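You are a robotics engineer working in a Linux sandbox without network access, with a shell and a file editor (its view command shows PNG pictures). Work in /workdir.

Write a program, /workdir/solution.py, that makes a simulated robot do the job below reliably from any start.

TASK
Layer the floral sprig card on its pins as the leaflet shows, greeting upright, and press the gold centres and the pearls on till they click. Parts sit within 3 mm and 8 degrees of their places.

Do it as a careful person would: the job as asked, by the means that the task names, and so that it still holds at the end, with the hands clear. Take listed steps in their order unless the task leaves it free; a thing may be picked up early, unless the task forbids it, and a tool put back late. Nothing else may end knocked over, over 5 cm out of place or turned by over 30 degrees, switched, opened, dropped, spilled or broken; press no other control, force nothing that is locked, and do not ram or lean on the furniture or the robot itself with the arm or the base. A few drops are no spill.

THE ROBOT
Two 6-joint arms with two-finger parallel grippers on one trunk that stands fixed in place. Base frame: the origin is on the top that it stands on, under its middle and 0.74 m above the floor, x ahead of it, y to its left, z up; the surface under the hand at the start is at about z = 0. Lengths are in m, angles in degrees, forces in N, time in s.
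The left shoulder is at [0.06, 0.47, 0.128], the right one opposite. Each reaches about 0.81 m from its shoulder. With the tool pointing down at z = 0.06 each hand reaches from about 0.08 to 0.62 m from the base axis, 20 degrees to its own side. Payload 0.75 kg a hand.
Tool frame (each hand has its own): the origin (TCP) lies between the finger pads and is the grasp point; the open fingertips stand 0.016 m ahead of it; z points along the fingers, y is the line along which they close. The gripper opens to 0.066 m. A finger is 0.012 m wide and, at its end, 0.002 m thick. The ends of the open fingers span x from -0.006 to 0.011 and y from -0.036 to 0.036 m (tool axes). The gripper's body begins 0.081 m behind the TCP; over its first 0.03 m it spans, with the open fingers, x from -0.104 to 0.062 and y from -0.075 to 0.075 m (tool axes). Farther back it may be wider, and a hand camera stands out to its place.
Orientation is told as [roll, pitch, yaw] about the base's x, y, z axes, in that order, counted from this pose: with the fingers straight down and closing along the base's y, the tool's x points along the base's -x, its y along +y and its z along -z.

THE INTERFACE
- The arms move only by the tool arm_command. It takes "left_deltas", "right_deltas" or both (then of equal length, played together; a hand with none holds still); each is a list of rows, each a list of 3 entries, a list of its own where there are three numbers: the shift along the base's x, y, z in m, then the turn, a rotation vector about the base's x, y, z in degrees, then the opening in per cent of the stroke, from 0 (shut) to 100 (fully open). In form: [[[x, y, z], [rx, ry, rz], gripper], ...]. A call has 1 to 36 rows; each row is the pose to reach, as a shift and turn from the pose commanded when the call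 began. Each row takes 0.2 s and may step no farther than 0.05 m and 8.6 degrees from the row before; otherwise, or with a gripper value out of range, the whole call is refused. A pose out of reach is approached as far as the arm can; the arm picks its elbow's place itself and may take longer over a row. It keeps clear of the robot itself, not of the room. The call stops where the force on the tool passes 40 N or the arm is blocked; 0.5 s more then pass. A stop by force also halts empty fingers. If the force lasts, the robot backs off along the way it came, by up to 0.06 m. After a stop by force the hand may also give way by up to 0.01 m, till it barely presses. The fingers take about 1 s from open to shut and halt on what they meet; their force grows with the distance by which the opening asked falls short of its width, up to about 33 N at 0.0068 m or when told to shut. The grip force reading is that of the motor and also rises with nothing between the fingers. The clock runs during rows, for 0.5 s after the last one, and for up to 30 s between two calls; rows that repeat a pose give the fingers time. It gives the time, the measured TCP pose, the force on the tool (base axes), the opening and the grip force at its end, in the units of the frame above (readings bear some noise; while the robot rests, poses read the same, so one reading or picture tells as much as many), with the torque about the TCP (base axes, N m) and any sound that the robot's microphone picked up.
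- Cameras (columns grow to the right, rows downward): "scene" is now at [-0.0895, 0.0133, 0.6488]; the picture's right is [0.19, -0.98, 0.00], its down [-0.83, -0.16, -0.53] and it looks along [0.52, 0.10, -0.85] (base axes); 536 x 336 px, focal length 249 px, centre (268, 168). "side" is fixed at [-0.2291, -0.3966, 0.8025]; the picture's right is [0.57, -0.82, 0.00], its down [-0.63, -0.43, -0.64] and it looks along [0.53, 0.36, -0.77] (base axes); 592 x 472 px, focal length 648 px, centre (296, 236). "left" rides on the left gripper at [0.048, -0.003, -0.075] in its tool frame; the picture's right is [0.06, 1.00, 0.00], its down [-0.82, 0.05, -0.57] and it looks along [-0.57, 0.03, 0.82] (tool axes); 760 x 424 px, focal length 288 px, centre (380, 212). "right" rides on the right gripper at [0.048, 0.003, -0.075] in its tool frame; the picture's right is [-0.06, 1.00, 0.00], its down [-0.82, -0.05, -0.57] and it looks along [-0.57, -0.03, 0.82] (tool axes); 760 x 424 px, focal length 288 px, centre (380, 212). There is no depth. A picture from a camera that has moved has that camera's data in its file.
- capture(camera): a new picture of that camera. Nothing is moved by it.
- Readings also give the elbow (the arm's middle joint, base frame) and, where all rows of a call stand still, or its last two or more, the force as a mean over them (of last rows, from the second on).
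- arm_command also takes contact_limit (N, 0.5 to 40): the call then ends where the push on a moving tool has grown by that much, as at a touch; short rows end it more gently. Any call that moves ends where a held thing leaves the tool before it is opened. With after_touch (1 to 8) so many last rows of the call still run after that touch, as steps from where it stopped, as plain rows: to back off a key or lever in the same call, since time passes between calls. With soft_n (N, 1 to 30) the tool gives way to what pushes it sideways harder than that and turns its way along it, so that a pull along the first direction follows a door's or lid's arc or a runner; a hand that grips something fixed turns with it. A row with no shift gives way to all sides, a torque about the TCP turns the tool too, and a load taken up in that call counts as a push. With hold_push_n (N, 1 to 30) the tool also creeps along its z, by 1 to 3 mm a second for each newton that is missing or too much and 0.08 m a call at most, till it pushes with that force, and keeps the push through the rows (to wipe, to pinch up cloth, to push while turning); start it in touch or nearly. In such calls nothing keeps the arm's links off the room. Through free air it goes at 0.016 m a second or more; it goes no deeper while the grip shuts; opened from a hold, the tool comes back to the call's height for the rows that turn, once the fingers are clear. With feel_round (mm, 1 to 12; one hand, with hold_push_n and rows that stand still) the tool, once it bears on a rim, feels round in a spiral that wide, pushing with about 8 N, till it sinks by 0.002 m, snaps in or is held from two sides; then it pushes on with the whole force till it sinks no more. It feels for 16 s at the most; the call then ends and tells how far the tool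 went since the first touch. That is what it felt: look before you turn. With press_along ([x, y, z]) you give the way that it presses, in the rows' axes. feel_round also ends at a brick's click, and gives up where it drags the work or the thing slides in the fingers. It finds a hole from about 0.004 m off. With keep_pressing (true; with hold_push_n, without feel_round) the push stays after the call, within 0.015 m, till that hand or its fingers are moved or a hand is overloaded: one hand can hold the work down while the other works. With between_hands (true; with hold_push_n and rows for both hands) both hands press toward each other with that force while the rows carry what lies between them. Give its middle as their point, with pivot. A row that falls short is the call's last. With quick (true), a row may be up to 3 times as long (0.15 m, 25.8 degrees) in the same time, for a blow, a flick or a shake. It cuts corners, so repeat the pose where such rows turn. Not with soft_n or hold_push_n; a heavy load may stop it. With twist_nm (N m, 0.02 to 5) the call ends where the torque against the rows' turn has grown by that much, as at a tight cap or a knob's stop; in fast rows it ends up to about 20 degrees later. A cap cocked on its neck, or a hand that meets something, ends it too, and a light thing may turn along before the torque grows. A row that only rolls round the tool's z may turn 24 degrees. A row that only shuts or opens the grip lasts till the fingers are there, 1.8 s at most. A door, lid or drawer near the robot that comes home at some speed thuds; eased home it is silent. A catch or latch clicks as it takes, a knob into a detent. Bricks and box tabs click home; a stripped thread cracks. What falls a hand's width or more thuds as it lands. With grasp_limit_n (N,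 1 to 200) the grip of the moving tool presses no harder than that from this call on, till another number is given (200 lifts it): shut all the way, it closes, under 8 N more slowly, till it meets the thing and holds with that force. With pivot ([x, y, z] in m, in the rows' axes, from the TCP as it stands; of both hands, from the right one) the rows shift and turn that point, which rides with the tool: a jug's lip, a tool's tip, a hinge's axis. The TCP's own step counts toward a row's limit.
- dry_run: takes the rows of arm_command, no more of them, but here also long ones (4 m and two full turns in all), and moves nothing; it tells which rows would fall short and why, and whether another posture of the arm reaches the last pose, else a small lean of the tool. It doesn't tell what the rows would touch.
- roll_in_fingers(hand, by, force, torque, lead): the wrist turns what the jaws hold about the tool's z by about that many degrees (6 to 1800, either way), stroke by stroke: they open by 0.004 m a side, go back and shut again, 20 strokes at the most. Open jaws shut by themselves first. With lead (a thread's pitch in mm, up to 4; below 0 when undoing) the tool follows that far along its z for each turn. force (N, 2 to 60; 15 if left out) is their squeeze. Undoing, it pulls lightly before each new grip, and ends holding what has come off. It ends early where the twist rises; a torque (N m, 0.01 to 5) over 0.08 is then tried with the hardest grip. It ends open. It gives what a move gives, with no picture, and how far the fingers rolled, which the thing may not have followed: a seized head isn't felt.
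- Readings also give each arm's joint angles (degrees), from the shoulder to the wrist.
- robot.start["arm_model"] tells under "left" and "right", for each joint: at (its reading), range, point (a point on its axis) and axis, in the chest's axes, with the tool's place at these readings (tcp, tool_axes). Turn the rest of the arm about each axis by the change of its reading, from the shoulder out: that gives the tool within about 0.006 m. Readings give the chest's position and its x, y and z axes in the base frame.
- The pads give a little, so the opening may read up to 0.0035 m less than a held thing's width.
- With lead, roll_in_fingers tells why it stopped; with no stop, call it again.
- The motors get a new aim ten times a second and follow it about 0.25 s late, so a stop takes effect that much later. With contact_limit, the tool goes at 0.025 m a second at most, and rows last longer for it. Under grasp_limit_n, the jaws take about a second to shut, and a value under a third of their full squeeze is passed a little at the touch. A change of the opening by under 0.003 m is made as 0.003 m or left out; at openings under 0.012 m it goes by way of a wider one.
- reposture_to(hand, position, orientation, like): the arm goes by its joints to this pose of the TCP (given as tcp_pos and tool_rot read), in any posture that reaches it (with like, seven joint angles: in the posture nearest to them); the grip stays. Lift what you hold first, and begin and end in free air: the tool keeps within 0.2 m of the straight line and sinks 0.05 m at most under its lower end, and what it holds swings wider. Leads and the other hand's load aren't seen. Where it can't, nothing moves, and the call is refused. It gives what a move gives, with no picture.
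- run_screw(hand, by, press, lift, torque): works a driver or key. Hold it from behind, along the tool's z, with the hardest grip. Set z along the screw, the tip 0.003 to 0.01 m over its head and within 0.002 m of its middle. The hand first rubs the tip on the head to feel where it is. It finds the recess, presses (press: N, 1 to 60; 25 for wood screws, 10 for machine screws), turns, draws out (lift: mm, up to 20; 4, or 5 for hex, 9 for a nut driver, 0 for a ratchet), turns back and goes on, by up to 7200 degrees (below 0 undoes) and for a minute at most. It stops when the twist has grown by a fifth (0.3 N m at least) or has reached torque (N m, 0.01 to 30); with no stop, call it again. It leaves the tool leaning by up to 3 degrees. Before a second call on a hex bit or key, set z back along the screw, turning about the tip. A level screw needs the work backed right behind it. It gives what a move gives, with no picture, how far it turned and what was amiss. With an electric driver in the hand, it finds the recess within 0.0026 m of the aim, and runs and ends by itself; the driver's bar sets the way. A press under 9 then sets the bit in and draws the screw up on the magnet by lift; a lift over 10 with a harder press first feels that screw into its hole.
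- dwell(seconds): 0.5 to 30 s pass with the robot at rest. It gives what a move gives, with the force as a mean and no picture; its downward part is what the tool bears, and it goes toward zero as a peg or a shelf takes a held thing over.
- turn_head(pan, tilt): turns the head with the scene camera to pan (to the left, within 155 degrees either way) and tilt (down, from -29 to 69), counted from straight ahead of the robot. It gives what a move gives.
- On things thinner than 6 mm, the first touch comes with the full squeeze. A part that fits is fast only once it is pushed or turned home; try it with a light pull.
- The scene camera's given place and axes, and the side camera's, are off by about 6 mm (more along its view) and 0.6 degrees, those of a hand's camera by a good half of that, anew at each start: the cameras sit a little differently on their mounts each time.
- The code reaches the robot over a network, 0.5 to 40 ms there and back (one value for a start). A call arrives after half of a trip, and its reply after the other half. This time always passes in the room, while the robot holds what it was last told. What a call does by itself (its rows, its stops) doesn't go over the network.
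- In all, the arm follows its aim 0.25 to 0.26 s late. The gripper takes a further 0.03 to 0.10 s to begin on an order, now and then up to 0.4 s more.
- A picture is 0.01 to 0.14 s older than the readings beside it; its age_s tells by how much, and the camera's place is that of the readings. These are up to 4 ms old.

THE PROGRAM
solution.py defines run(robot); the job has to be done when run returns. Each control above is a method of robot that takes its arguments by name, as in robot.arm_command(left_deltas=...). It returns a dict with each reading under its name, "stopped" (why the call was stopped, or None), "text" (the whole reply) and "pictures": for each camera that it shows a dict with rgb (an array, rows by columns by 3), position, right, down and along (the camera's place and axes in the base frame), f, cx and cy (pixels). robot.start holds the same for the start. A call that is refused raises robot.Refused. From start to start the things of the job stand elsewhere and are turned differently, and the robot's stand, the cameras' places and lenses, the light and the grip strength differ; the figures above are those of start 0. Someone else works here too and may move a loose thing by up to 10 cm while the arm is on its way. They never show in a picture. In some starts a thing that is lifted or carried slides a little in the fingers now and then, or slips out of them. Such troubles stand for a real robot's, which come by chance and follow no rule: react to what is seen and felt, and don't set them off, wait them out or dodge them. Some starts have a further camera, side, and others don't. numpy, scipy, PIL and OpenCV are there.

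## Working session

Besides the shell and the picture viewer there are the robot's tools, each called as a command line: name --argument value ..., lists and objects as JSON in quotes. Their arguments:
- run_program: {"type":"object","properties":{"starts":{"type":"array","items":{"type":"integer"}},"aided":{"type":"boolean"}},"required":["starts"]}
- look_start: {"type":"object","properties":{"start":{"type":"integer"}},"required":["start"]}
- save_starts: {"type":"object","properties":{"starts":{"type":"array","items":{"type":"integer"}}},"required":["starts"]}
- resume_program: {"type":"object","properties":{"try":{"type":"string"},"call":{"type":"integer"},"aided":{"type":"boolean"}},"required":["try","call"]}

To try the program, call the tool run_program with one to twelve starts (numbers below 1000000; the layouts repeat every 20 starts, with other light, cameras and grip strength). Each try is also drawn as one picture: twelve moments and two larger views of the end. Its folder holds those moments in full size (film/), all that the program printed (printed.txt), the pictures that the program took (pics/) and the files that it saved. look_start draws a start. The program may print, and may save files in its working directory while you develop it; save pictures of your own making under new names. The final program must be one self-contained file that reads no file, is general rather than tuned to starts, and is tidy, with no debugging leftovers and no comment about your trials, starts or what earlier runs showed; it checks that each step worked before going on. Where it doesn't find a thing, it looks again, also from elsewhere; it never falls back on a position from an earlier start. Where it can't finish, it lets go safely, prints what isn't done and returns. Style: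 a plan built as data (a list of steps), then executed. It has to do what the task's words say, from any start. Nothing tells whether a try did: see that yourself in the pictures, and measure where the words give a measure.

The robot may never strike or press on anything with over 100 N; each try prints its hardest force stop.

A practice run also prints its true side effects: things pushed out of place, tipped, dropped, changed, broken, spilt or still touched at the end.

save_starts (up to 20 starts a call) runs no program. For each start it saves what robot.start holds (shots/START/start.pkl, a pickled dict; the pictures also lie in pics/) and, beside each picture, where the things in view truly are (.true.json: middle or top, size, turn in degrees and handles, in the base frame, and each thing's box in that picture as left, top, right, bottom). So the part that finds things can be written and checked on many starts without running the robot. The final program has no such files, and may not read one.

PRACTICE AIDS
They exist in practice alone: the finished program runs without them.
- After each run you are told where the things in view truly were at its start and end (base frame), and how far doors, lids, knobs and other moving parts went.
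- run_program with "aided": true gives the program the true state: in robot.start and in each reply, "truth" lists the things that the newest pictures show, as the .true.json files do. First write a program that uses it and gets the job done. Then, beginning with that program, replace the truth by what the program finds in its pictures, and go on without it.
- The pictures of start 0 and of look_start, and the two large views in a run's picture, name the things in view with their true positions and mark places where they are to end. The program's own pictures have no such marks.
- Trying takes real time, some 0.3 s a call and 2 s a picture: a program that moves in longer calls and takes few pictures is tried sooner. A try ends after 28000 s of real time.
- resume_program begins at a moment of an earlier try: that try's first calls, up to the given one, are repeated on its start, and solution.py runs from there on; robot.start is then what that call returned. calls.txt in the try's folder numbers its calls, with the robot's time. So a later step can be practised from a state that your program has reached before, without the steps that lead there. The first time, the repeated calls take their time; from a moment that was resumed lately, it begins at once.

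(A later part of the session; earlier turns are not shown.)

run_program --starts '[38,39,40,41]'

```text
start 38: the program ran to its end; ended at 70 s after 52 calls; force stops 0; side effects: sprig pink small broken; picture: runs/047_start38/film.png
truly, at the start (base frame, m): inked panel middle [0.198, 0.22, 0.024], turned -90.0 degrees; sprig stem middle [0.325, 0.223, 0.023], turned -90.0 degrees; leaf pair middle [0.343, -0.305, 0.022], turned -90.0 degrees; large pink blossom middle [0.255, -0.227, 0.026], turned -90.0 degrees; small pink blossom middle [0.167, -0.156, 0.025], turned -90.0 degrees; leaf pair middle [0.255, -0.305, 0.022], turned -90.0 degrees; large orange blossom middle [0.167, -0.227, 0.026], turned -90.0 degrees; small orange blossom middle [0.343, -0.156, 0.025], turned -90.0 degrees; leaf pair middle [0.167, -0.305, 0.022], turned -90.0 degrees; large yellow blossom middle [0.343, -0.227, 0.026], turned -90.0 degrees; small yellow blossom middle [0.255, -0.156, 0.025], turned -90.0 degrees; greeting banner middle [0.366, -0.01, 0.025], turned -90.0 degrees; gold flower centre middle [0.378, 0.2, 0.016], turned -23.0 degrees; gold flower centre middle [0.355, -0.116, 0.016], turned -9.0 degrees; gold flower centre middle [0.387, -0.091, 0.016], turned -51.0 degrees; white pearl middle [0.374, 0.096, 0.015], turned -157.0 degrees
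truly, at the end (base frame, m): inked panel middle [0.198, 0.22, 0.024], turned -90.0 degrees; sprig stem middle [0.325, 0.223, 0.023], turned -90.0 degrees; leaf pair middle [0.343, -0.305, 0.022], turned -90.0 degrees; large pink blossom middle [0.255, -0.227, 0.026], turned -90.0 degrees; small pink blossom middle [0.167, -0.155, 0.025], turned -57.0 degrees; leaf pair middle [0.255, -0.305, 0.022], turned -90.0 degrees; large orange blossom middle [0.167, -0.227, 0.026], turned -90.0 degrees; small orange blossom middle [0.343, -0.156, 0.025], turned -90.0 degrees; leaf pair middle [0.167, -0.305, 0.022], turned -90.0 degrees; large yellow blossom middle [0.343, -0.227, 0.026], turned -90.0 degrees; small yellow blossom middle [0.255, -0.156, 0.025], turned -90.0 degrees; greeting banner middle [0.366, -0.01, 0.025], turned -90.0 degrees; gold flower centre middle [0.378, 0.2, 0.016], turned -23.0 degrees; gold flower centre middle [0.355, -0.116, 0.016], turned -9.0 degrees; gold flower centre middle [0.387, -0.091, 0.016], turned -51.0 degrees; white pearl middle [0.374, 0.096, 0.015], turned -157.0 degrees
g + S2 S3 4 4 1 S2 CRACK1
calls 52 pics 6 real 79 cpu 2

start 39: the program ran to its end; ended at 112 s after 88 calls; force stops 0; side effects: sprig pink small broken; sprig pink small is still touched; picture: runs/047_start39/film.png
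truly, at the start (base frame, m): inked panel middle [0.198, 0.22, 0.024], turned -90.0 degrees; sprig stem middle [0.325, 0.223, 0.023], turned -90.0 degrees; leaf pair middle [0.343, -0.305, 0.022], turned -90.0 degrees; large pink blossom middle [0.255, -0.227, 0.026], turned -90.0 degrees; small pink blossom middle [0.167, -0.156, 0.025], turned -90.0 degrees; leaf pair middle [0.255, -0.305, 0.022], turned -90.0 degrees; large orange blossom middle [0.167, -0.227, 0.026], turned -90.0 degrees; small orange blossom middle [0.343, -0.156, 0.025], turned -90.0 degrees; leaf pair middle [0.167, -0.305, 0.022], turned -90.0 degrees; large yellow blossom middle [0.343, -0.227, 0.026], turned -90.0 degrees; small yellow blossom middle [0.255, -0.156, 0.025], turned -90.0 degrees; greeting banner middle [0.366, -0.01, 0.025], turned -90.0 degrees; gold flower centre middle [0.375, 0.177, 0.016], turned 104.0 degrees; gold flower centre middle [0.382, 0.068, 0.016], turned 81.0 degrees; gold flower centre middle [0.334, -0.092, 0.016], turned 108.0 degrees; white pearl middle [0.384, -0.163, 0.015], turned 177.0 degrees
truly, at the end (base frame, m): inked panel middle [0.198, 0.22, 0.024], turned -90.0 degrees; sprig stem middle [0.325, 0.223, 0.023], turned -90.0 degrees; leaf pair middle [0.343, -0.305, 0.022], turned -90.0 degrees; large pink blossom middle [0.255, -0.227, 0.026], turned -90.0 degrees; small pink blossom middle [0.167, -0.155, 0.025], turned -59.0 degrees; leaf pair middle [0.255, -0.305, 0.022], turned -90.0 degrees; large orange blossom middle [0.167, -0.227, 0.026], turned -90.0 degrees; small orange blossom middle [0.343, -0.156, 0.025], turned -90.0 degrees; leaf pair middle [0.167, -0.305, 0.022], turned -90.0 degrees; large yellow blossom middle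 [0.343, -0.227, 0.026], turned -90.0 degrees; small yellow blossom middle [0.255, -0.156, 0.025], turned -90.0 degrees; greeting banner middle [0.366, -0.01, 0.025], turned -90.0 degrees; gold flower centre middle [0.375, 0.177, 0.016], turned 104.0 degrees; gold flower centre middle [0.382, 0.068, 0.016], turned 81.0 degrees; gold flower centre middle [0.334, -0.092, 0.016], turned 108.0 degrees; white pearl middle [0.384, -0.163, 0.015], turned 177.0 degrees
g + S2 3 3 S2 2 S3 S2 S2 2 2 + 2 CRACK1
calls 88 pics 8 real 137 cpu 3

start 40: the program ran to its end; ended at 82 s after 62 calls; force stops 0; side effects: sprig pink small broken; picture: runs/047_start40/film.png
truly, at the start (base frame, m): inked panel middle [0.198, 0.22, 0.024], turned -90.0 degrees; sprig stem middle [0.325, 0.223, 0.023], turned -90.0 degrees; leaf pair middle [0.343, -0.305, 0.022], turned -90.0 degrees; large pink blossom middle [0.255, -0.227, 0.026], turned -90.0 degrees; small pink blossom middle [0.167, -0.156, 0.025], turned -90.0 degrees; leaf pair middle [0.255, -0.305, 0.022], turned -90.0 degrees; large orange blossom middle [0.167, -0.227, 0.026], turned -90.0 degrees; small orange blossom middle [0.343, -0.156, 0.025], turned -90.0 degrees; leaf pair middle [0.167, -0.305, 0.022], turned -90.0 degrees; large yellow blossom middle [0.343, -0.227, 0.026], turned -90.0 degrees; small yellow blossom middle [0.255, -0.156, 0.025], turned -90.0 degrees; greeting banner middle [0.366, -0.01, 0.025], turned -90.0 degrees; gold flower centre middle [0.355, -0.097, 0.016], turned 70.0 degrees; gold flower centre middle [0.387, -0.114, 0.016], turned -179.0 degrees; gold flower centre middle [0.31, -0.01, 0.016], turned -90.0 degrees; white pearl middle [0.38, 0.124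, 0.015], turned 123.0 degrees
truly, at the end (base frame, m): inked panel middle [0.198, 0.22, 0.024], turned -90.0 degrees; sprig stem middle [0.325, 0.223, 0.023], turned -90.0 degrees; leaf pair middle [0.343, -0.305, 0.022], turned -90.0 degrees; large pink blossom middle [0.255, -0.227, 0.026], turned -90.0 degrees; small pink blossom middle [0.166, -0.156, 0.025], turned -125.0 degrees; leaf pair middle [0.255, -0.305, 0.022], turned -90.0 degrees; large orange blossom middle [0.167, -0.227, 0.026], turned -90.0 degrees; small orange blossom middle [0.343, -0.156, 0.025], turned -90.0 degrees; leaf pair middle [0.167, -0.305, 0.022], turned -90.0 degrees; large yellow blossom middle [0.343, -0.227, 0.026], turned -90.0 degrees; small yellow blossom middle [0.255, -0.156, 0.025], turned -90.0 degrees; greeting banner middle [0.366, -0.01, 0.025], turned -90.0 degrees; gold flower centre middle [0.355, -0.097, 0.016], turned 70.0 degrees; gold flower centre middle [0.387, -0.114, 0.016], turned -179.0 degrees; gold flower centre middle [0.31, -0.01, 0.016], turned -90.0 degrees; white pearl middle [0.38, 0.124, 0.015], turned 123.0 degrees
g + S2 4 2 3 3 3 S2 2 CRACK1
calls 62 pics 6 real 99 cpu 2

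start 41: the program ran to its end; ended at 30 s after 22 calls; force stops 0; side effects: sprig pink small broken; picture: runs/047_start41/film.png
truly, at the start (base frame, m): inked panel middle [0.198, 0.22, 0.024], turned -90.0 degrees; sprig stem middle [0.325, 0.223, 0.023], turned -90.0 degrees; leaf pair middle [0.343, -0.305, 0.022], turned -90.0 degrees; large pink blossom middle [0.255, -0.227, 0.026], turned -90.0 degrees; small pink blossom middle [0.167, -0.156, 0.025], turned -90.0 degrees; leaf pair middle [0.255, -0.305, 0.022], turned -90.0 degrees; large orange blossom middle [0.167, -0.227, 0.026], turned -90.0 degrees; small orange blossom middle [0.343, -0.156, 0.025], turned -90.0 degrees; leaf pair middle [0.167, -0.305, 0.022], turned -90.0 degrees; large yellow blossom middle [0.343, -0.227, 0.026], turned -90.0 degrees; small yellow blossom middle [0.255, -0.156, 0.025], turned -90.0 degrees; greeting banner middle [0.366, -0.01, 0.025], turned -90.0 degrees; gold flower centre middle [0.385, 0.162, 0.016], turned 162.0 degrees; gold flower centre middle [0.31, 0.04, 0.016], turned -90.0 degrees; gold flower centre middle [0.31, -0.01, 0.016], turned -90.0 degrees; white pearl middle [0.31, -0.06, 0.015], turned -90.0 degrees
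truly, at the end (base frame, m): inked panel middle [0.198, 0.22, 0.024], turned -90.0 degrees; sprig stem middle [0.325, 0.223, 0.023], turned -90.0 degrees; leaf pair middle [0.343, -0.305, 0.022], turned -90.0 degrees; large pink blossom middle [0.255, -0.227, 0.026], turned -90.0 degrees; small pink blossom middle [0.168, -0.156, 0.025], turned -90.0 degrees; leaf pair middle [0.255, -0.305, 0.022], turned -90.0 degrees; large orange blossom middle [0.167, -0.227, 0.026], turned -90.0 degrees; small orange blossom middle [0.343, -0.156, 0.025], turned -90.0 degrees; leaf pair middle [0.167, -0.305, 0.022], turned -90.0 degrees; large yellow blossom middle [0.343, -0.227, 0.026], turned -90.0 degrees; small yellow blossom middle [0.255, -0.156, 0.025], turned -90.0 degrees; greeting banner middle [0.366, -0.01, 0.025], turned -90.0 degrees; gold flower centre middle [0.385, 0.162, 0.016], turned 162.0 degrees; gold flower centre middle [0.31, 0.04, 0.016], turned -90.0 degrees; gold flower centre middle [0.31, -0.01, 0.016], turned -90.0 degrees; white pearl middle [0.31, -0.06, 0.015], turned -90.0 degrees
g + CRACK1
calls 22 pics 6 real 26 cpu 2
```

```bash
cd /workdir; ls; wc -l src/*; cat dev/build.sh; cat dev/sq3.py; cat src/h_plan*
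```

```text
__pycache__
dev
mont.py
pics
runs
shots
solution.py
src
start0
v
  106 src/a_head.py
  224 src/b_shapes.py
  356 src/c_vision.py
  385 src/d_arm.py
  306 src/e_bench.py
  109 src/f_panel.py
  352 src/g_parts.py
  129 src/h_plan.py
 1967 total
#!/bin/bash
# build.sh [main file]: dev build with the harness; with no argument, the final program
cd /workdir
if [ -n "$1" ]; then cat src/[a-z]_*.py dev/harness.py dev/$1 > solution.py; else cat src/[a-z]_*.py > solution.py; fi
python3 -m py_compile solution.py
RNG = np.random.default_rng()
OUT = defaultdict(list)
class Cracked(Exception): pass
def cycle(a, force, opening):
    w = opening + HOLD.squeeze; goal = a.hand
    for k in range(CYCLES):
        stop = ''; peak = 0
        for i, (f, d) in enumerate(VAR.get('p', [(12, 3.5)] * 2)):
            try: a.send([a.eased()] * 4, w - d, grasp_limit_n=f)
            except Trouble: stop = 'S'
            peak = max(peak, a.pinch)
            if 'crack' in str(a.robot.last.get('heard')): OUT[NAME].append(f'CRACK{i}'); raise Cracked()
        OUT[NAME].append(f'{stop}{w - a.opening:.0f}')
        try: a.fingers(w + 8)
        except Trouble: pass
        a.settle(goal @ pose(RNG.normal(size=3) * 0.6, turn(*RNG.normal(size=3) * [0.7, 0.7, 2.5] * DEG)), (0.2, 0.3, 0.5, 0.5), tries=1, shake=False)
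    a.travel(raised(a.hand, 30)); a.fingers(60)
    raise Trouble('x')
Arm.squeeze = cycle
_cg = choose_grasp
def choose_grasp(b, s, t):
    s.grasps = (); arm, g, w = _cg(b, s, t)
    if 'c' in VAR:      # yaw 0: two petal tips, toward +x
        best = min((abs(wrapped(heading(pose(rot=g[:3, :3] @ np.diag([1, -1, -1]))) - k * 36 * DEG)), k) for k in range(10))[1]
        g = pose(rot=turn(z=best * 36 * DEG)) @ down((0, 0, s.hold.height), 0)
        toward = 1 if best % 2 == 0 else -1
        g = g @ pose((toward * VAR['c'], 0, 0)); w = 32 if VAR['c'] > -5 else 25.4; OUT[NAME].append('<>'[toward > 0])
    tip = 1 if abs(wrapped(np.arctan2(g[1, 1], g[0, 1]), 72 * DEG)) < 18 * DEG else -1
    OUT[NAME].append('-+'[tip > 0])
    g = g @ pose((0, 0, -5), turn(x=tip * VAR.get('r', 0) * DEG)) @ pose((0, 0, 5))
    return arm, g @ pose((VAR.get('x', 0), 0, VAR.get('z', 0)), turn(y=VAR.get('l', 0) * DEG)), w
def main(r):
    global HOLD, VAR, NAME, VERBOSE
    VERBOSE = False
    b = Bench(r); b.park(b.arms['left']); b.park(b.arms['right']); b.survey(*b.find_card()); a = b.arms['right']; b.find_fingers(a); b.take_bearings(a); b.park(b.arms['left'])
    s = replace(PLAN[8]); STATE['step'] = s; HOLD = s.hold; t = b.things['small pink']
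    order = VARS
    try:
        for VAR in order:
            NAME = VAR['n']
            for _ in range(2):
                if t.pose is None: raise Cracked()
                try: pick(b, s, t)
                except Trouble as e:
                    if str(e) != 'x': OUT[NAME].append(str(e)[:12])
    except Cracked: pass
    for k, v in OUT.items(): builtins.print(k, ' '.join(v))
CYCLES = 10
VARS = [{'n': 'g', 'p': [(200, -3.5)] + [(2, 2.5)] * 2}] * 2


# ---------------------------------------------------------------- the plan

@dataclass
class Step:
    action: object
    part: str
    hold: Hold
    pins: tuple
    seat: float         # height of the part's underside when it is home
    angle: float = 0    # degrees
    thing: Thing = None
    misses: int = 0     # how often the part has missed its pins
    presses: int = 0    # how often it was pressed in vain
    grasps: tuple = ()  # the hand's poses in which it has been grasped

    @property
    def top(self):
        return max(PINS[pin][2] for pin in self.pins)

    def target(self, thing):
        middle = np.mean([PINS[pin] for pin in self.pins], axis=0) - thing.shape.holes.mean(axis=0)
        return pose((*middle[:2], self.seat), turn(z=self.angle * DEG))

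    def release(self, thing):
        """The thing's pose when it is let go."""
        return raised(self.target(thing), self.top - self.hold.depth - self.seat)

    def tried(self, hand):
        """How many of the earlier grasps were much like this one."""
        return sum(np.linalg.norm((hand - old)[:3, 3]) < 6 and abs(hand[:3, 1] @ old[:3, 1]) > 0.96 for old in self.grasps)

    def __str__(self):
        return self.part + f' ({self.pins[0]} pin)' * (len(self.pins) == 1)


STEM = Hold((0, 180), height=-1.5, force=7, squeeze=4.5, play=6)
LEAVES = Hold((0,), height=-1.5, force=6, squeeze=4.5, play=5, shifts=(0, 17, -17))
LARGE = Hold((-18, 18), height=3.5, force=12, squeeze=5, play=4, soft=True)
SMALL = Hold((-18, 18), height=3.3, force=12, squeeze=3.5, play=3.5, depth=6, soft=True)
BANNER = Hold((0, 180), height=-0.5, force=8, squeeze=4.5, play=4, shifts=(0, 10, -10))
CENTRE = Hold((0,), height=5, force=20, squeeze=6.5, play=2, depth=4.5)
PEARL = replace(CENTRE, height=3)

PLAN = [
    Step(lay_panel, 'panel', None, tuple(PINS), 14.3),
    Step(lay, 'stem', STEM, ('pink', 'orange', 'yellow'), 16.3),
    Step(lay, 'leaves', LEAVES, ('pink',), 19.4, 108),
    Step(lay, 'leaves', LEAVES, ('orange',), 19.4, 82),
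    Step(lay, 'leaves', LEAVES, ('yellow',), 19.4, 64.6),
    Step(lay, 'large pink', LARGE, ('pink',), 21.9, 0),
    Step(lay, 'large orange', LARGE, ('orange',), 21.9, 18),
    Step(lay, 'large yellow', LARGE, ('yellow',), 21.9, 36),
    Step(lay, 'small pink', SMALL, ('pink',), 25.6, 36),
    Step(lay, 'small orange', SMALL, ('orange',), 25.6, 54),
    Step(lay, 'small yellow', SMALL, ('yellow',), 25.6, 0),
    Step(press_on, 'centre', CENTRE, ('pink',), 29.3),
    Step(press_on, 'centre', CENTRE, ('orange',), 29.3),
    Step(press_on, 'centre', CENTRE, ('yellow',), 29.3),
    Step(lay, 'banner', BANNER, ('left', 'right'), 16.3),
    Step(press_on, 'pearl', PEARL, ('left',), 21.3),
    Step(press_on, 'pearl', PEARL, ('right',), 21.3),
]
TRIES = 15


def part_for(bench, step):
    """Of the loose parts that fit the step, the one farthest from the robot."""
    loose = [thing for thing in bench.parts() if thing.name.startswith(step.part) and not thing.placed]
    return max(loose, key=lambda thing: -np.inf if thing.pose is None else thing.pose[1, 3])


def regroup(bench, arm):
    """Takes the hand back from the work, and sees what it still holds."""
    thing, arm.adrift = arm.held, True
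    if thing and not (arm.opening > 0.3 if thing is bench.panel else still_held(arm, bench.look(arm, touched=True))):
        arm.held = None
        thing.lose((arm.hand @ arm.grip)[:3, 3])
    if arm.hand[2, 3] < CRUISE - 15:
        if not arm.held:
            arm.fingers(arm.opening + 9)
        if arm.held or arm.hand[2, 2] < -0.9:
            arm.lift(max(6, 44 - arm.hand[2, 3]))
        else:
            arm.travel(arm.hand @ pose((0, 0, -30)), speed=10)


def carry_out(bench, step):
    lost = 0
    for attempt in range(TRIES):
        try:
            step.thing = step.thing or part_for(bench, step)
            if step.thing.pose is None and not bench.search(step.thing):
                lost += 1
                raise Trouble('it was not found')
            return step.action(bench, step, step.thing)
        except Trouble as trouble:
            print(f'{step}: {trouble}')
            if lost > 1:
                break
            for arm in bench.arms.values():
                with suppress(Trouble):
                    regroup(bench, arm)
    raise Trouble(f'{step} failed {attempt + 1} times')


def leave(bench):
    """Sets down what is still held where it was taken from, and takes the hands away."""
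    for arm in bench.arms.values():
        with suppress(Trouble):
            if arm.held:
                arm.carry(raised(arm.origin, 6))
                let_go(arm)
        with suppress(Trouble):
            bench.park(arm)


def run(robot):
    bench, steps = Bench(robot), [replace(step) for step in PLAN]
    try:
        bench.get_ready()
        while steps:
            carry_out(bench, steps[0])
            print(f'{steps.pop(0)}: done')
    except Trouble as trouble:
        print(f'Gave up: {trouble}. Not done: {", ".join(map(str, steps))}.')
    finally:
        leave(bench)
```

```bash
cd /workdir; cat src/g_parts*
```

```text
# ---------------------------------------------------------------- taking and threading the small parts

AIMS = 0.7 * np.array([(0, 0), (0, 0), (0, 1), (0, -1), (1, 0), (-1, 0)])   # tried in turn after misses


@dataclass
class Hold:
    """How a kind of part is held."""
    yaws: tuple         # of the hand on the part, in degrees
    height: float       # of the fingertips above the part's underside
    force: float
    squeeze: float      # how far the fingers may close beyond the part's width
    play: float         # how far it may slide in the fingers before it is taken anew
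    depth: float = 6.5  # how far below the pins' tips it is let go
    soft: bool = False
    shifts: tuple = (0,)    # where along its length it may be taken


def symmetries(thing):
    """The turns that leave the thing looking the same."""
    period = 2 * np.pi if thing.shape.printed else max(thing.shape.period, 20 * DEG)
    return [pose(rot=turn(z=angle)) for angle in np.arange(round(2 * np.pi / period)) * period]


def obstacles_round(bench, thing, where):
    """Points of what the fingers might meet when they hold the thing there."""
    points = np.vstack([bench.fixtures, *(apply(other.pose, other.shape.points) for other in bench.known(thing))])
    return points[np.linalg.norm((points - where[:3, 3])[:, :2], axis=1) > 8]


def choose_grasp(bench, step, thing):
    """The arm, the hand's pose on the thing, and the thing's width there.

    A toppled cap is taken at a slant, from which the hand can turn it far enough to stand.
    """
    turns, release, best = symmetries(thing), step.release(thing), (np.inf,)
    here, there = (obstacles_round(bench, thing, where) for where in (thing.pose, release))
    leans = (-60, 48) if thing.toppled else (0, 6, -6, 12, -12, 18, -18)
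    for shift, lean, yaw, arm in product(step.hold.shifts, leans, np.multiply(step.hold.yaws, DEG), bench.arms.values()):
        drawback = abs(lean) / 20 + abs(shift) / 8
        if drawback >= best[0]:
            continue
        middle, width = thing.shape.span(np.array([shift, 0, step.hold.height]), yaw)
        grasp = down(middle, yaw) @ pose(rot=turn(y=lean * DEG)) @ pose((0, 0, 2.5 * thing.toppled))
        hands = [thing.pose @ t @ grasp for t in turns]
        picks = [arm.strain(hand, width + 14, here) + 2 * step.tried(hand) for hand in hands]
        places = [0] if thing.toppled else [arm.strain(release @ t @ grasp, width + 8, there) for t in turns]
        cost = min(picks) + min(places) + drawback
        if cost < best[0]:
            best = cost, arm, turns[np.argmin(picks)] @ grasp, width
    if len(best) == 1:
        raise Trouble('it is out of reach')
    return best[1:]


def choose_target(bench, step, arm):
    """The held thing's target, turned by its symmetry to suit the hand."""
    release = step.release(arm.held)
    there = obstacles_round(bench, arm.held, release)
    return step.target(arm.held) @ min(
        symmetries(arm.held), key=lambda t: arm.strain(release @ t @ inverse(arm.grip), arm.opening + 9, there))


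def find_again(bench, arm, thing):
    """Looks at a thing that the hand has come for, which may have been moved meanwhile."""
    view, before = bench.look(arm), thing.pose
    if not bench.examine(view, thing, 25):
        thing.lose(thing.pose[:3, 3])
        raise Trouble('it is not where it was')
    if np.linalg.norm(difference(thing.pose, before)[3:]) > 20 * DEG:
        raise Trouble('it has been turned')
    return view


def reach_round(arm, goal):
    """Lowers the open fingers round a thing, unless they come down on something."""
    nearest = np.inf
    for attempt in range(4):
        if arm.settle(goal, (0.9, 1, 2, 2), tries=1):
            return
        nearest = min(nearest, np.linalg.norm((arm.hand - goal)[:3, 3]))
        if attempt and nearest > 4:
            arm.leads = arm.sure_leads = Arm.LEADS      # what a blocked arm learns is wrong
            raise Trouble('something is in the way')


def pick(bench, step, thing):
    """Takes the thing from where it lies. Returns the arm that holds it."""
    hold = step.hold
    arm, grasp, width = choose_grasp(bench, step, thing)

    def goal():
        hand = thing.pose @ grasp
        return raised(hand, max(0, bench.floor(hand[:3, 3]) + 0.2 + 4.85 * abs(hand[2, 0]) - hand[2, 3]))

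    bench.make_way(arm)
    arm.carry(raised(goal(), 35), 60)
    view = find_again(bench, arm, thing)
    if thing.shape.printed and ink_skew(view, thing) < -0.15:
        thing.pose = thing.pose @ pose(rot=turn(z=np.pi))
        raise Trouble('it lies the other way round')
    arm.fingers(width + 14)
    arm.travel(raised(goal(), 5))
    if not bench.look(arm).matches[thing].good(0.35):
        raise Trouble('it is not where it was')
    step.grasps += (goal(),)
    reach_round(arm, goal())
    arm.squeeze(hold.force, width - hold.squeeze)
    if not width - hold.squeeze + (-3 if hold.soft else 1) < arm.opening < width + 4:
        raise Trouble('the fingers missed it')
    arm.squash, arm.origin = min(1, (arm.opening + 0.8) / width) if hold.soft else 1, arm.hand
    arm.note_grip(replace(thing, doubt=spread(0.8, 0.4, 2, 2) + thing.doubt))
    arm.grip[1, 3] = inverse(grasp)[1, 3]
    arm.grip_doubt[1, :] = arm.grip_doubt[:, 1] = np.eye(6)[1] * (0.8 if hold.soft else 0.2) ** 2
    if not arm.lift(max(8, step.top + 4 - thing.pose[2, 3]) if bench.floor(thing.pose[:3, 3]) > MAT_TOP else 8):
        raise Trouble('it would not come up')
    bench.take(arm, thing)
    arm.travel(raised(arm.hand, 20))
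    check_grip(bench, arm)
    return arm


def set_down(bench, arm):
    """Lays the held thing on a bare spot of the mat, as level as the hand can hold it."""
    thing = arm.held
    lean = np.arctan2(arm.grip[0, 2], -arm.grip[2, 2])
    grasp = inverse(arm.grip) @ pose(rot=turn(y=np.clip(lean, *LEANS) - lean))
    height = 1.5 + max(0, 4.85 * abs(grasp[2, 0]) - grasp[2, 3])
    taken = np.vstack([bench.fixtures, bench.card.footprint() * 1.1, *(other.footprint() for other in bench.known())])
    tree, fingers = cKDTree(taken[:, :2]), [(x, y * (arm.opening / 2 + 8), 0) for x in (-6, 6) for y in (-1, 1)]
    points = np.vstack([apply(inverse(thing.pose), thing.footprint()), apply(grasp, fingers)])

    def drawback(spot):
        room = tree.query(apply(spot, points)[:, :2], distance_upper_bound=20)[0].min()
        return np.linalg.norm((spot - arm.hand)[:2, 3]) / 150 + 4 * ramp(room, 20, 5) if room > 5 else np.inf

    spots = [pose((x, y, MAT_TOP), turn(z=yaw * 45 * DEG)) for x, y, yaw in product(range(-260, 261, 10), range(-55, 146, 10), range(8))]
    costs, best = np.array([drawback(spot) for spot in spots]), (np.inf, None)
    for k in np.argsort(costs):
        if costs[k] >= best[0]:
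            break
        cost = costs[k] + arm.strain(raised(spots[k], height) @ grasp, arm.opening + 9, taken)
        best = (cost, spots[k]) if cost < best[0] else best
    spot = best[1]
    if spot is None:
        raise Trouble('there is no room to set it down')
    arm.carry(raised(spot, height + 8) @ grasp)
    check_grip(bench, arm)
    arm.settle(raised(spot, height) @ grasp, (3, 1, 3, 5), tries=4, stride=4)
    thing.lose(spot[:3, 3])
    let_go(arm)


def fetch(bench, step, thing):
    """Brings the thing over its pins. Returns the arm that holds it and the thing's target."""
    arm = next((arm for arm in bench.arms.values() if arm.held is thing), None) or pick(bench, step, thing)
    if well_held(arm, step.hold):
        target = choose_target(bench, step, arm)
        arm.carry(hand_for(arm, target, step.top + 8))
        check_grip(bench, arm)
        if well_held(arm, step.hold):
            return arm, target
    set_down(bench, arm)
    raise Trouble('it has to be taken anew')


def well_held(arm, hold):
    """Whether the grip will do: the thing has not slid far, is nearly level, and has not missed its pins often."""
    slide = difference(inverse(arm.grip), inverse(arm.first_grip))
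    return abs(slide[2]) < hold.play and np.hypot(*slide[:2]) < 2 * hold.play and arm.grip[2, 2] < -0.87 and arm.misses < 3


def still_held(arm, view):
    """Whether the thing shows in the fingers or keeps them apart."""
    return view.matches[arm.held].good(0.35) or arm.opening > arm.asked + 2.5


def check_grip(bench, arm, touched=False):
    view = bench.look(arm, touched=touched)
    if not still_held(arm, view):
        raise Trouble('it is not in the fingers')
    arm.held.note_place(arm.hand[:3, 3])
    return view


def hand_for(arm, target, height):
    """The hand's pose that has the held thing over its target, with its underside at that height."""
    return raised(target, height - target[2, 3]) @ inverse(arm.grip)


def astray(arm, target):
    """How far the held thing's worst hole is from its pin, and the height of its highest hole."""
    holes = arm.held.shape.holes
    now = apply(arm.hand @ arm.grip, holes)
    return np.linalg.norm((now - apply(target, holes))[:, :2], axis=1).max(), now[:, 2].max()


def aim(bench, arm, step, target):
    """Holds the thing just above its pins. Returns the target that it is aimed at."""
    target = nudged(target, np.r_[AIMS[step.misses % len(AIMS)], 0, 0, 0, 0])
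    lever = max(np.linalg.norm(arm.held.shape.holes, axis=1).max(), 6)
    for attempt in range(6):
        before, point, entry = arm.q, arm.grip[:3, 3], hand_for(arm, target, step.top - 1)
        above = np.clip(apply(arm.hand, point)[2] - step.top + 1, 3.5, 5.5)
        tolerance = (0.35 if attempt else 0.8, 1.3, min(2, 60 / lever), 14 / lever)
        met = arm.settle(arm.swung(entry, above, point), tolerance, point, tries=6)
        if attempt and met and abs(arm.q - before).max() < 0.35 * DEG:
            break
        bench.check_bearings(arm, check_grip(bench, arm))
    return target


def enter(bench, arm, step, target):
    """Lowers the held thing on its pins. Returns whether it went on them."""
    holes = arm.held.shape.holes
    first = apply(arm.grip, holes)[:, 2]
    depth = max(4.5, step.hold.depth - max(0, step.hold.height - inverse(arm.grip)[2, 3]))
    for goal in (4.5, *np.arange(depth, depth + 5, 1.5)):
        arm.swing(step.top - goal - astray(arm, target)[1], arm.grip[:3, 3])
        check_grip(bench, arm, touched=True)
        off, height = astray(arm, target)
        if height < step.top - depth + 1.3 or np.max(first - apply(arm.grip, holes)[:, 2]) > 1.5:
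            break
    return height < step.top - 3 and off < 3


def let_go(arm):
    arm.held = None
    arm.fingers(arm.opening + 9)
    arm.lift(6)
    arm.travel(raised(arm.hand, 25))
    arm.fingers(60)


def sits_right(thing, target):
    x, y, z = (thing.pose - target)[:3, 3]
    yaw = wrapped(heading(thing.pose) - heading(target), thing.shape.period)
    return np.hypot(x, y) < 2.5 and abs(z) < 3.5 and abs(yaw) < 5 * DEG and thing.pose[2, 2] > np.cos(12 * DEG)


def verify(bench, arm, thing, target):
    """Looks whether the thing that was let go lies in its place. Returns the picture that shows it."""
    bench.rough.add(thing)
    for shift in (0, 25):
        if shift:
            arm.travel(arm.hand @ pose((-shift, 0, -shift)))
        view = bench.look(arm)
        if thing not in bench.rough or bench.examine(view, thing, 0):
            break
    else:
        thing.lose(target[:3, 3])
        raise Trouble('it is not on its pins')
    if not sits_right(thing, target):
        raise Trouble('it sits askew')
    return view


def thread(bench, step, thing):
    """Takes a part and leaves it on its pins. Returns the arm that did so and the part's target."""
    arm, target = fetch(bench, step, thing)
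    aimed, arm.clicked = aim(bench, arm, step, target), False
    try:
        if not enter(bench, arm, step, aimed):
            step.misses, arm.misses = step.misses + 1, arm.misses + 1
            raise Trouble('it missed its pins')
    except Trouble:
        if not arm.clicked:     # a cap that snaps on is reported as having left the fingers
            raise
    thing.pose, thing.doubt, thing.slack = target, spread(0.5, 1.5, 3, 3), (1.5, 3)
    thing.placed, thing.fast = True, arm.clicked
    let_go(arm)
    return arm, target


def point_at(bench, thing, spot):
    """Sets the shut fingers of the handier arm 3 mm above a spot on the thing. Returns the arm."""
    arm, goal = bench.handiest(spot, obstacles_round(bench, thing, pose(spot)))
    bench.make_way(arm)
    arm.carry(raised(goal, 12), 30)
    view = bench.look(arm)
    if thing is not bench.panel:        # which hides the card
        bench.check_bearings(arm, view)
    arm.fingers(0)
    arm.settle(arm.swung(goal, 3, np.zeros(3)), (0.8, 1.5, 2, 10))
    return arm


def draw_back(arm):
    arm.push(arm.q, 0)
    arm.lift(6)
    arm.travel(raised(arm.hand, 20), opening=60)


def hangs(step, thing):
    """Whether a part with several holes is on its pins, and has yet to be helped down them."""
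    holes, pins = (apply(where, thing.shape.holes)[:, :2] for where in (thing.pose, step.target(thing)))
    return thing.placed and len(pins) > 1 and step.presses < 2 and cKDTree(pins).query(holes)[0].max() < 6


def ease_down(bench, step, thing):
    """Nudges a part down beside the highest of its holes. Returns the arm that did so."""
    holes = apply(thing.pose, thing.shape.holes)
    second, first = holes[np.argsort(holes[:, 2])[-2:]]
    spot = np.r_[(first + 16 * unit(second - first))[:2], step.top + thing.shape.top]
    arm = point_at(bench, thing, spot)
    step.presses += 1
    low = raised(arm.hand, step.seat + thing.shape.top + 2.5 - arm.hand[2, 3])
    arm.settle(low, (2, 1.5, 3, 5), stride=3.5, shake=False)
    draw_back(arm)
    thing.pose, thing.doubt = step.target(thing), spread(0.5, *thing.slack, 1)
    return arm


def lay(bench, step, thing):
    """Lays a cut-out on its pins, unless it has fallen into place."""
    if sits_right(thing, step.target(thing)) and not thing.shape.printed:
        thing.placed = True
    elif hangs(step, thing):
        verify(bench, ease_down(bench, step, thing), thing, step.target(thing))
    else:
        arm, target = thread(bench, step, thing)
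        verify(bench, arm, thing, target)


def press_home(bench, step, thing):
    """Presses ever harder on a cap with the shut fingers, till it clicks."""
    top = apply(step.target(thing), (0, 0, thing.shape.top))
    arm = point_at(bench, thing, top)
    arm.clicked = False
    arm.swing(top[2] - 1 - arm.hand[2, 3], np.zeros(3))
    start = arm.q
    for force in (8, 16, 22, 27, 32):
        if not arm.clicked:
            with suppress(Trouble):
                arm.push(start, force)
    thing.fast, felt = arm.clicked, arm.hand[2, 3] > top[2] - 2.5
    draw_back(arm)
    if not thing.fast:
        step.presses += 1
        if not felt or step.presses % 3 == 0:
            thing.lose(top)
        raise Trouble('it did not click')


def press_on(bench, step, thing):
    """Sets a cap on its pin and presses it home."""
    if not thing.placed:
        thread(bench, step, thing)
    if not thing.fast:
        press_home(bench, step, thing)
```

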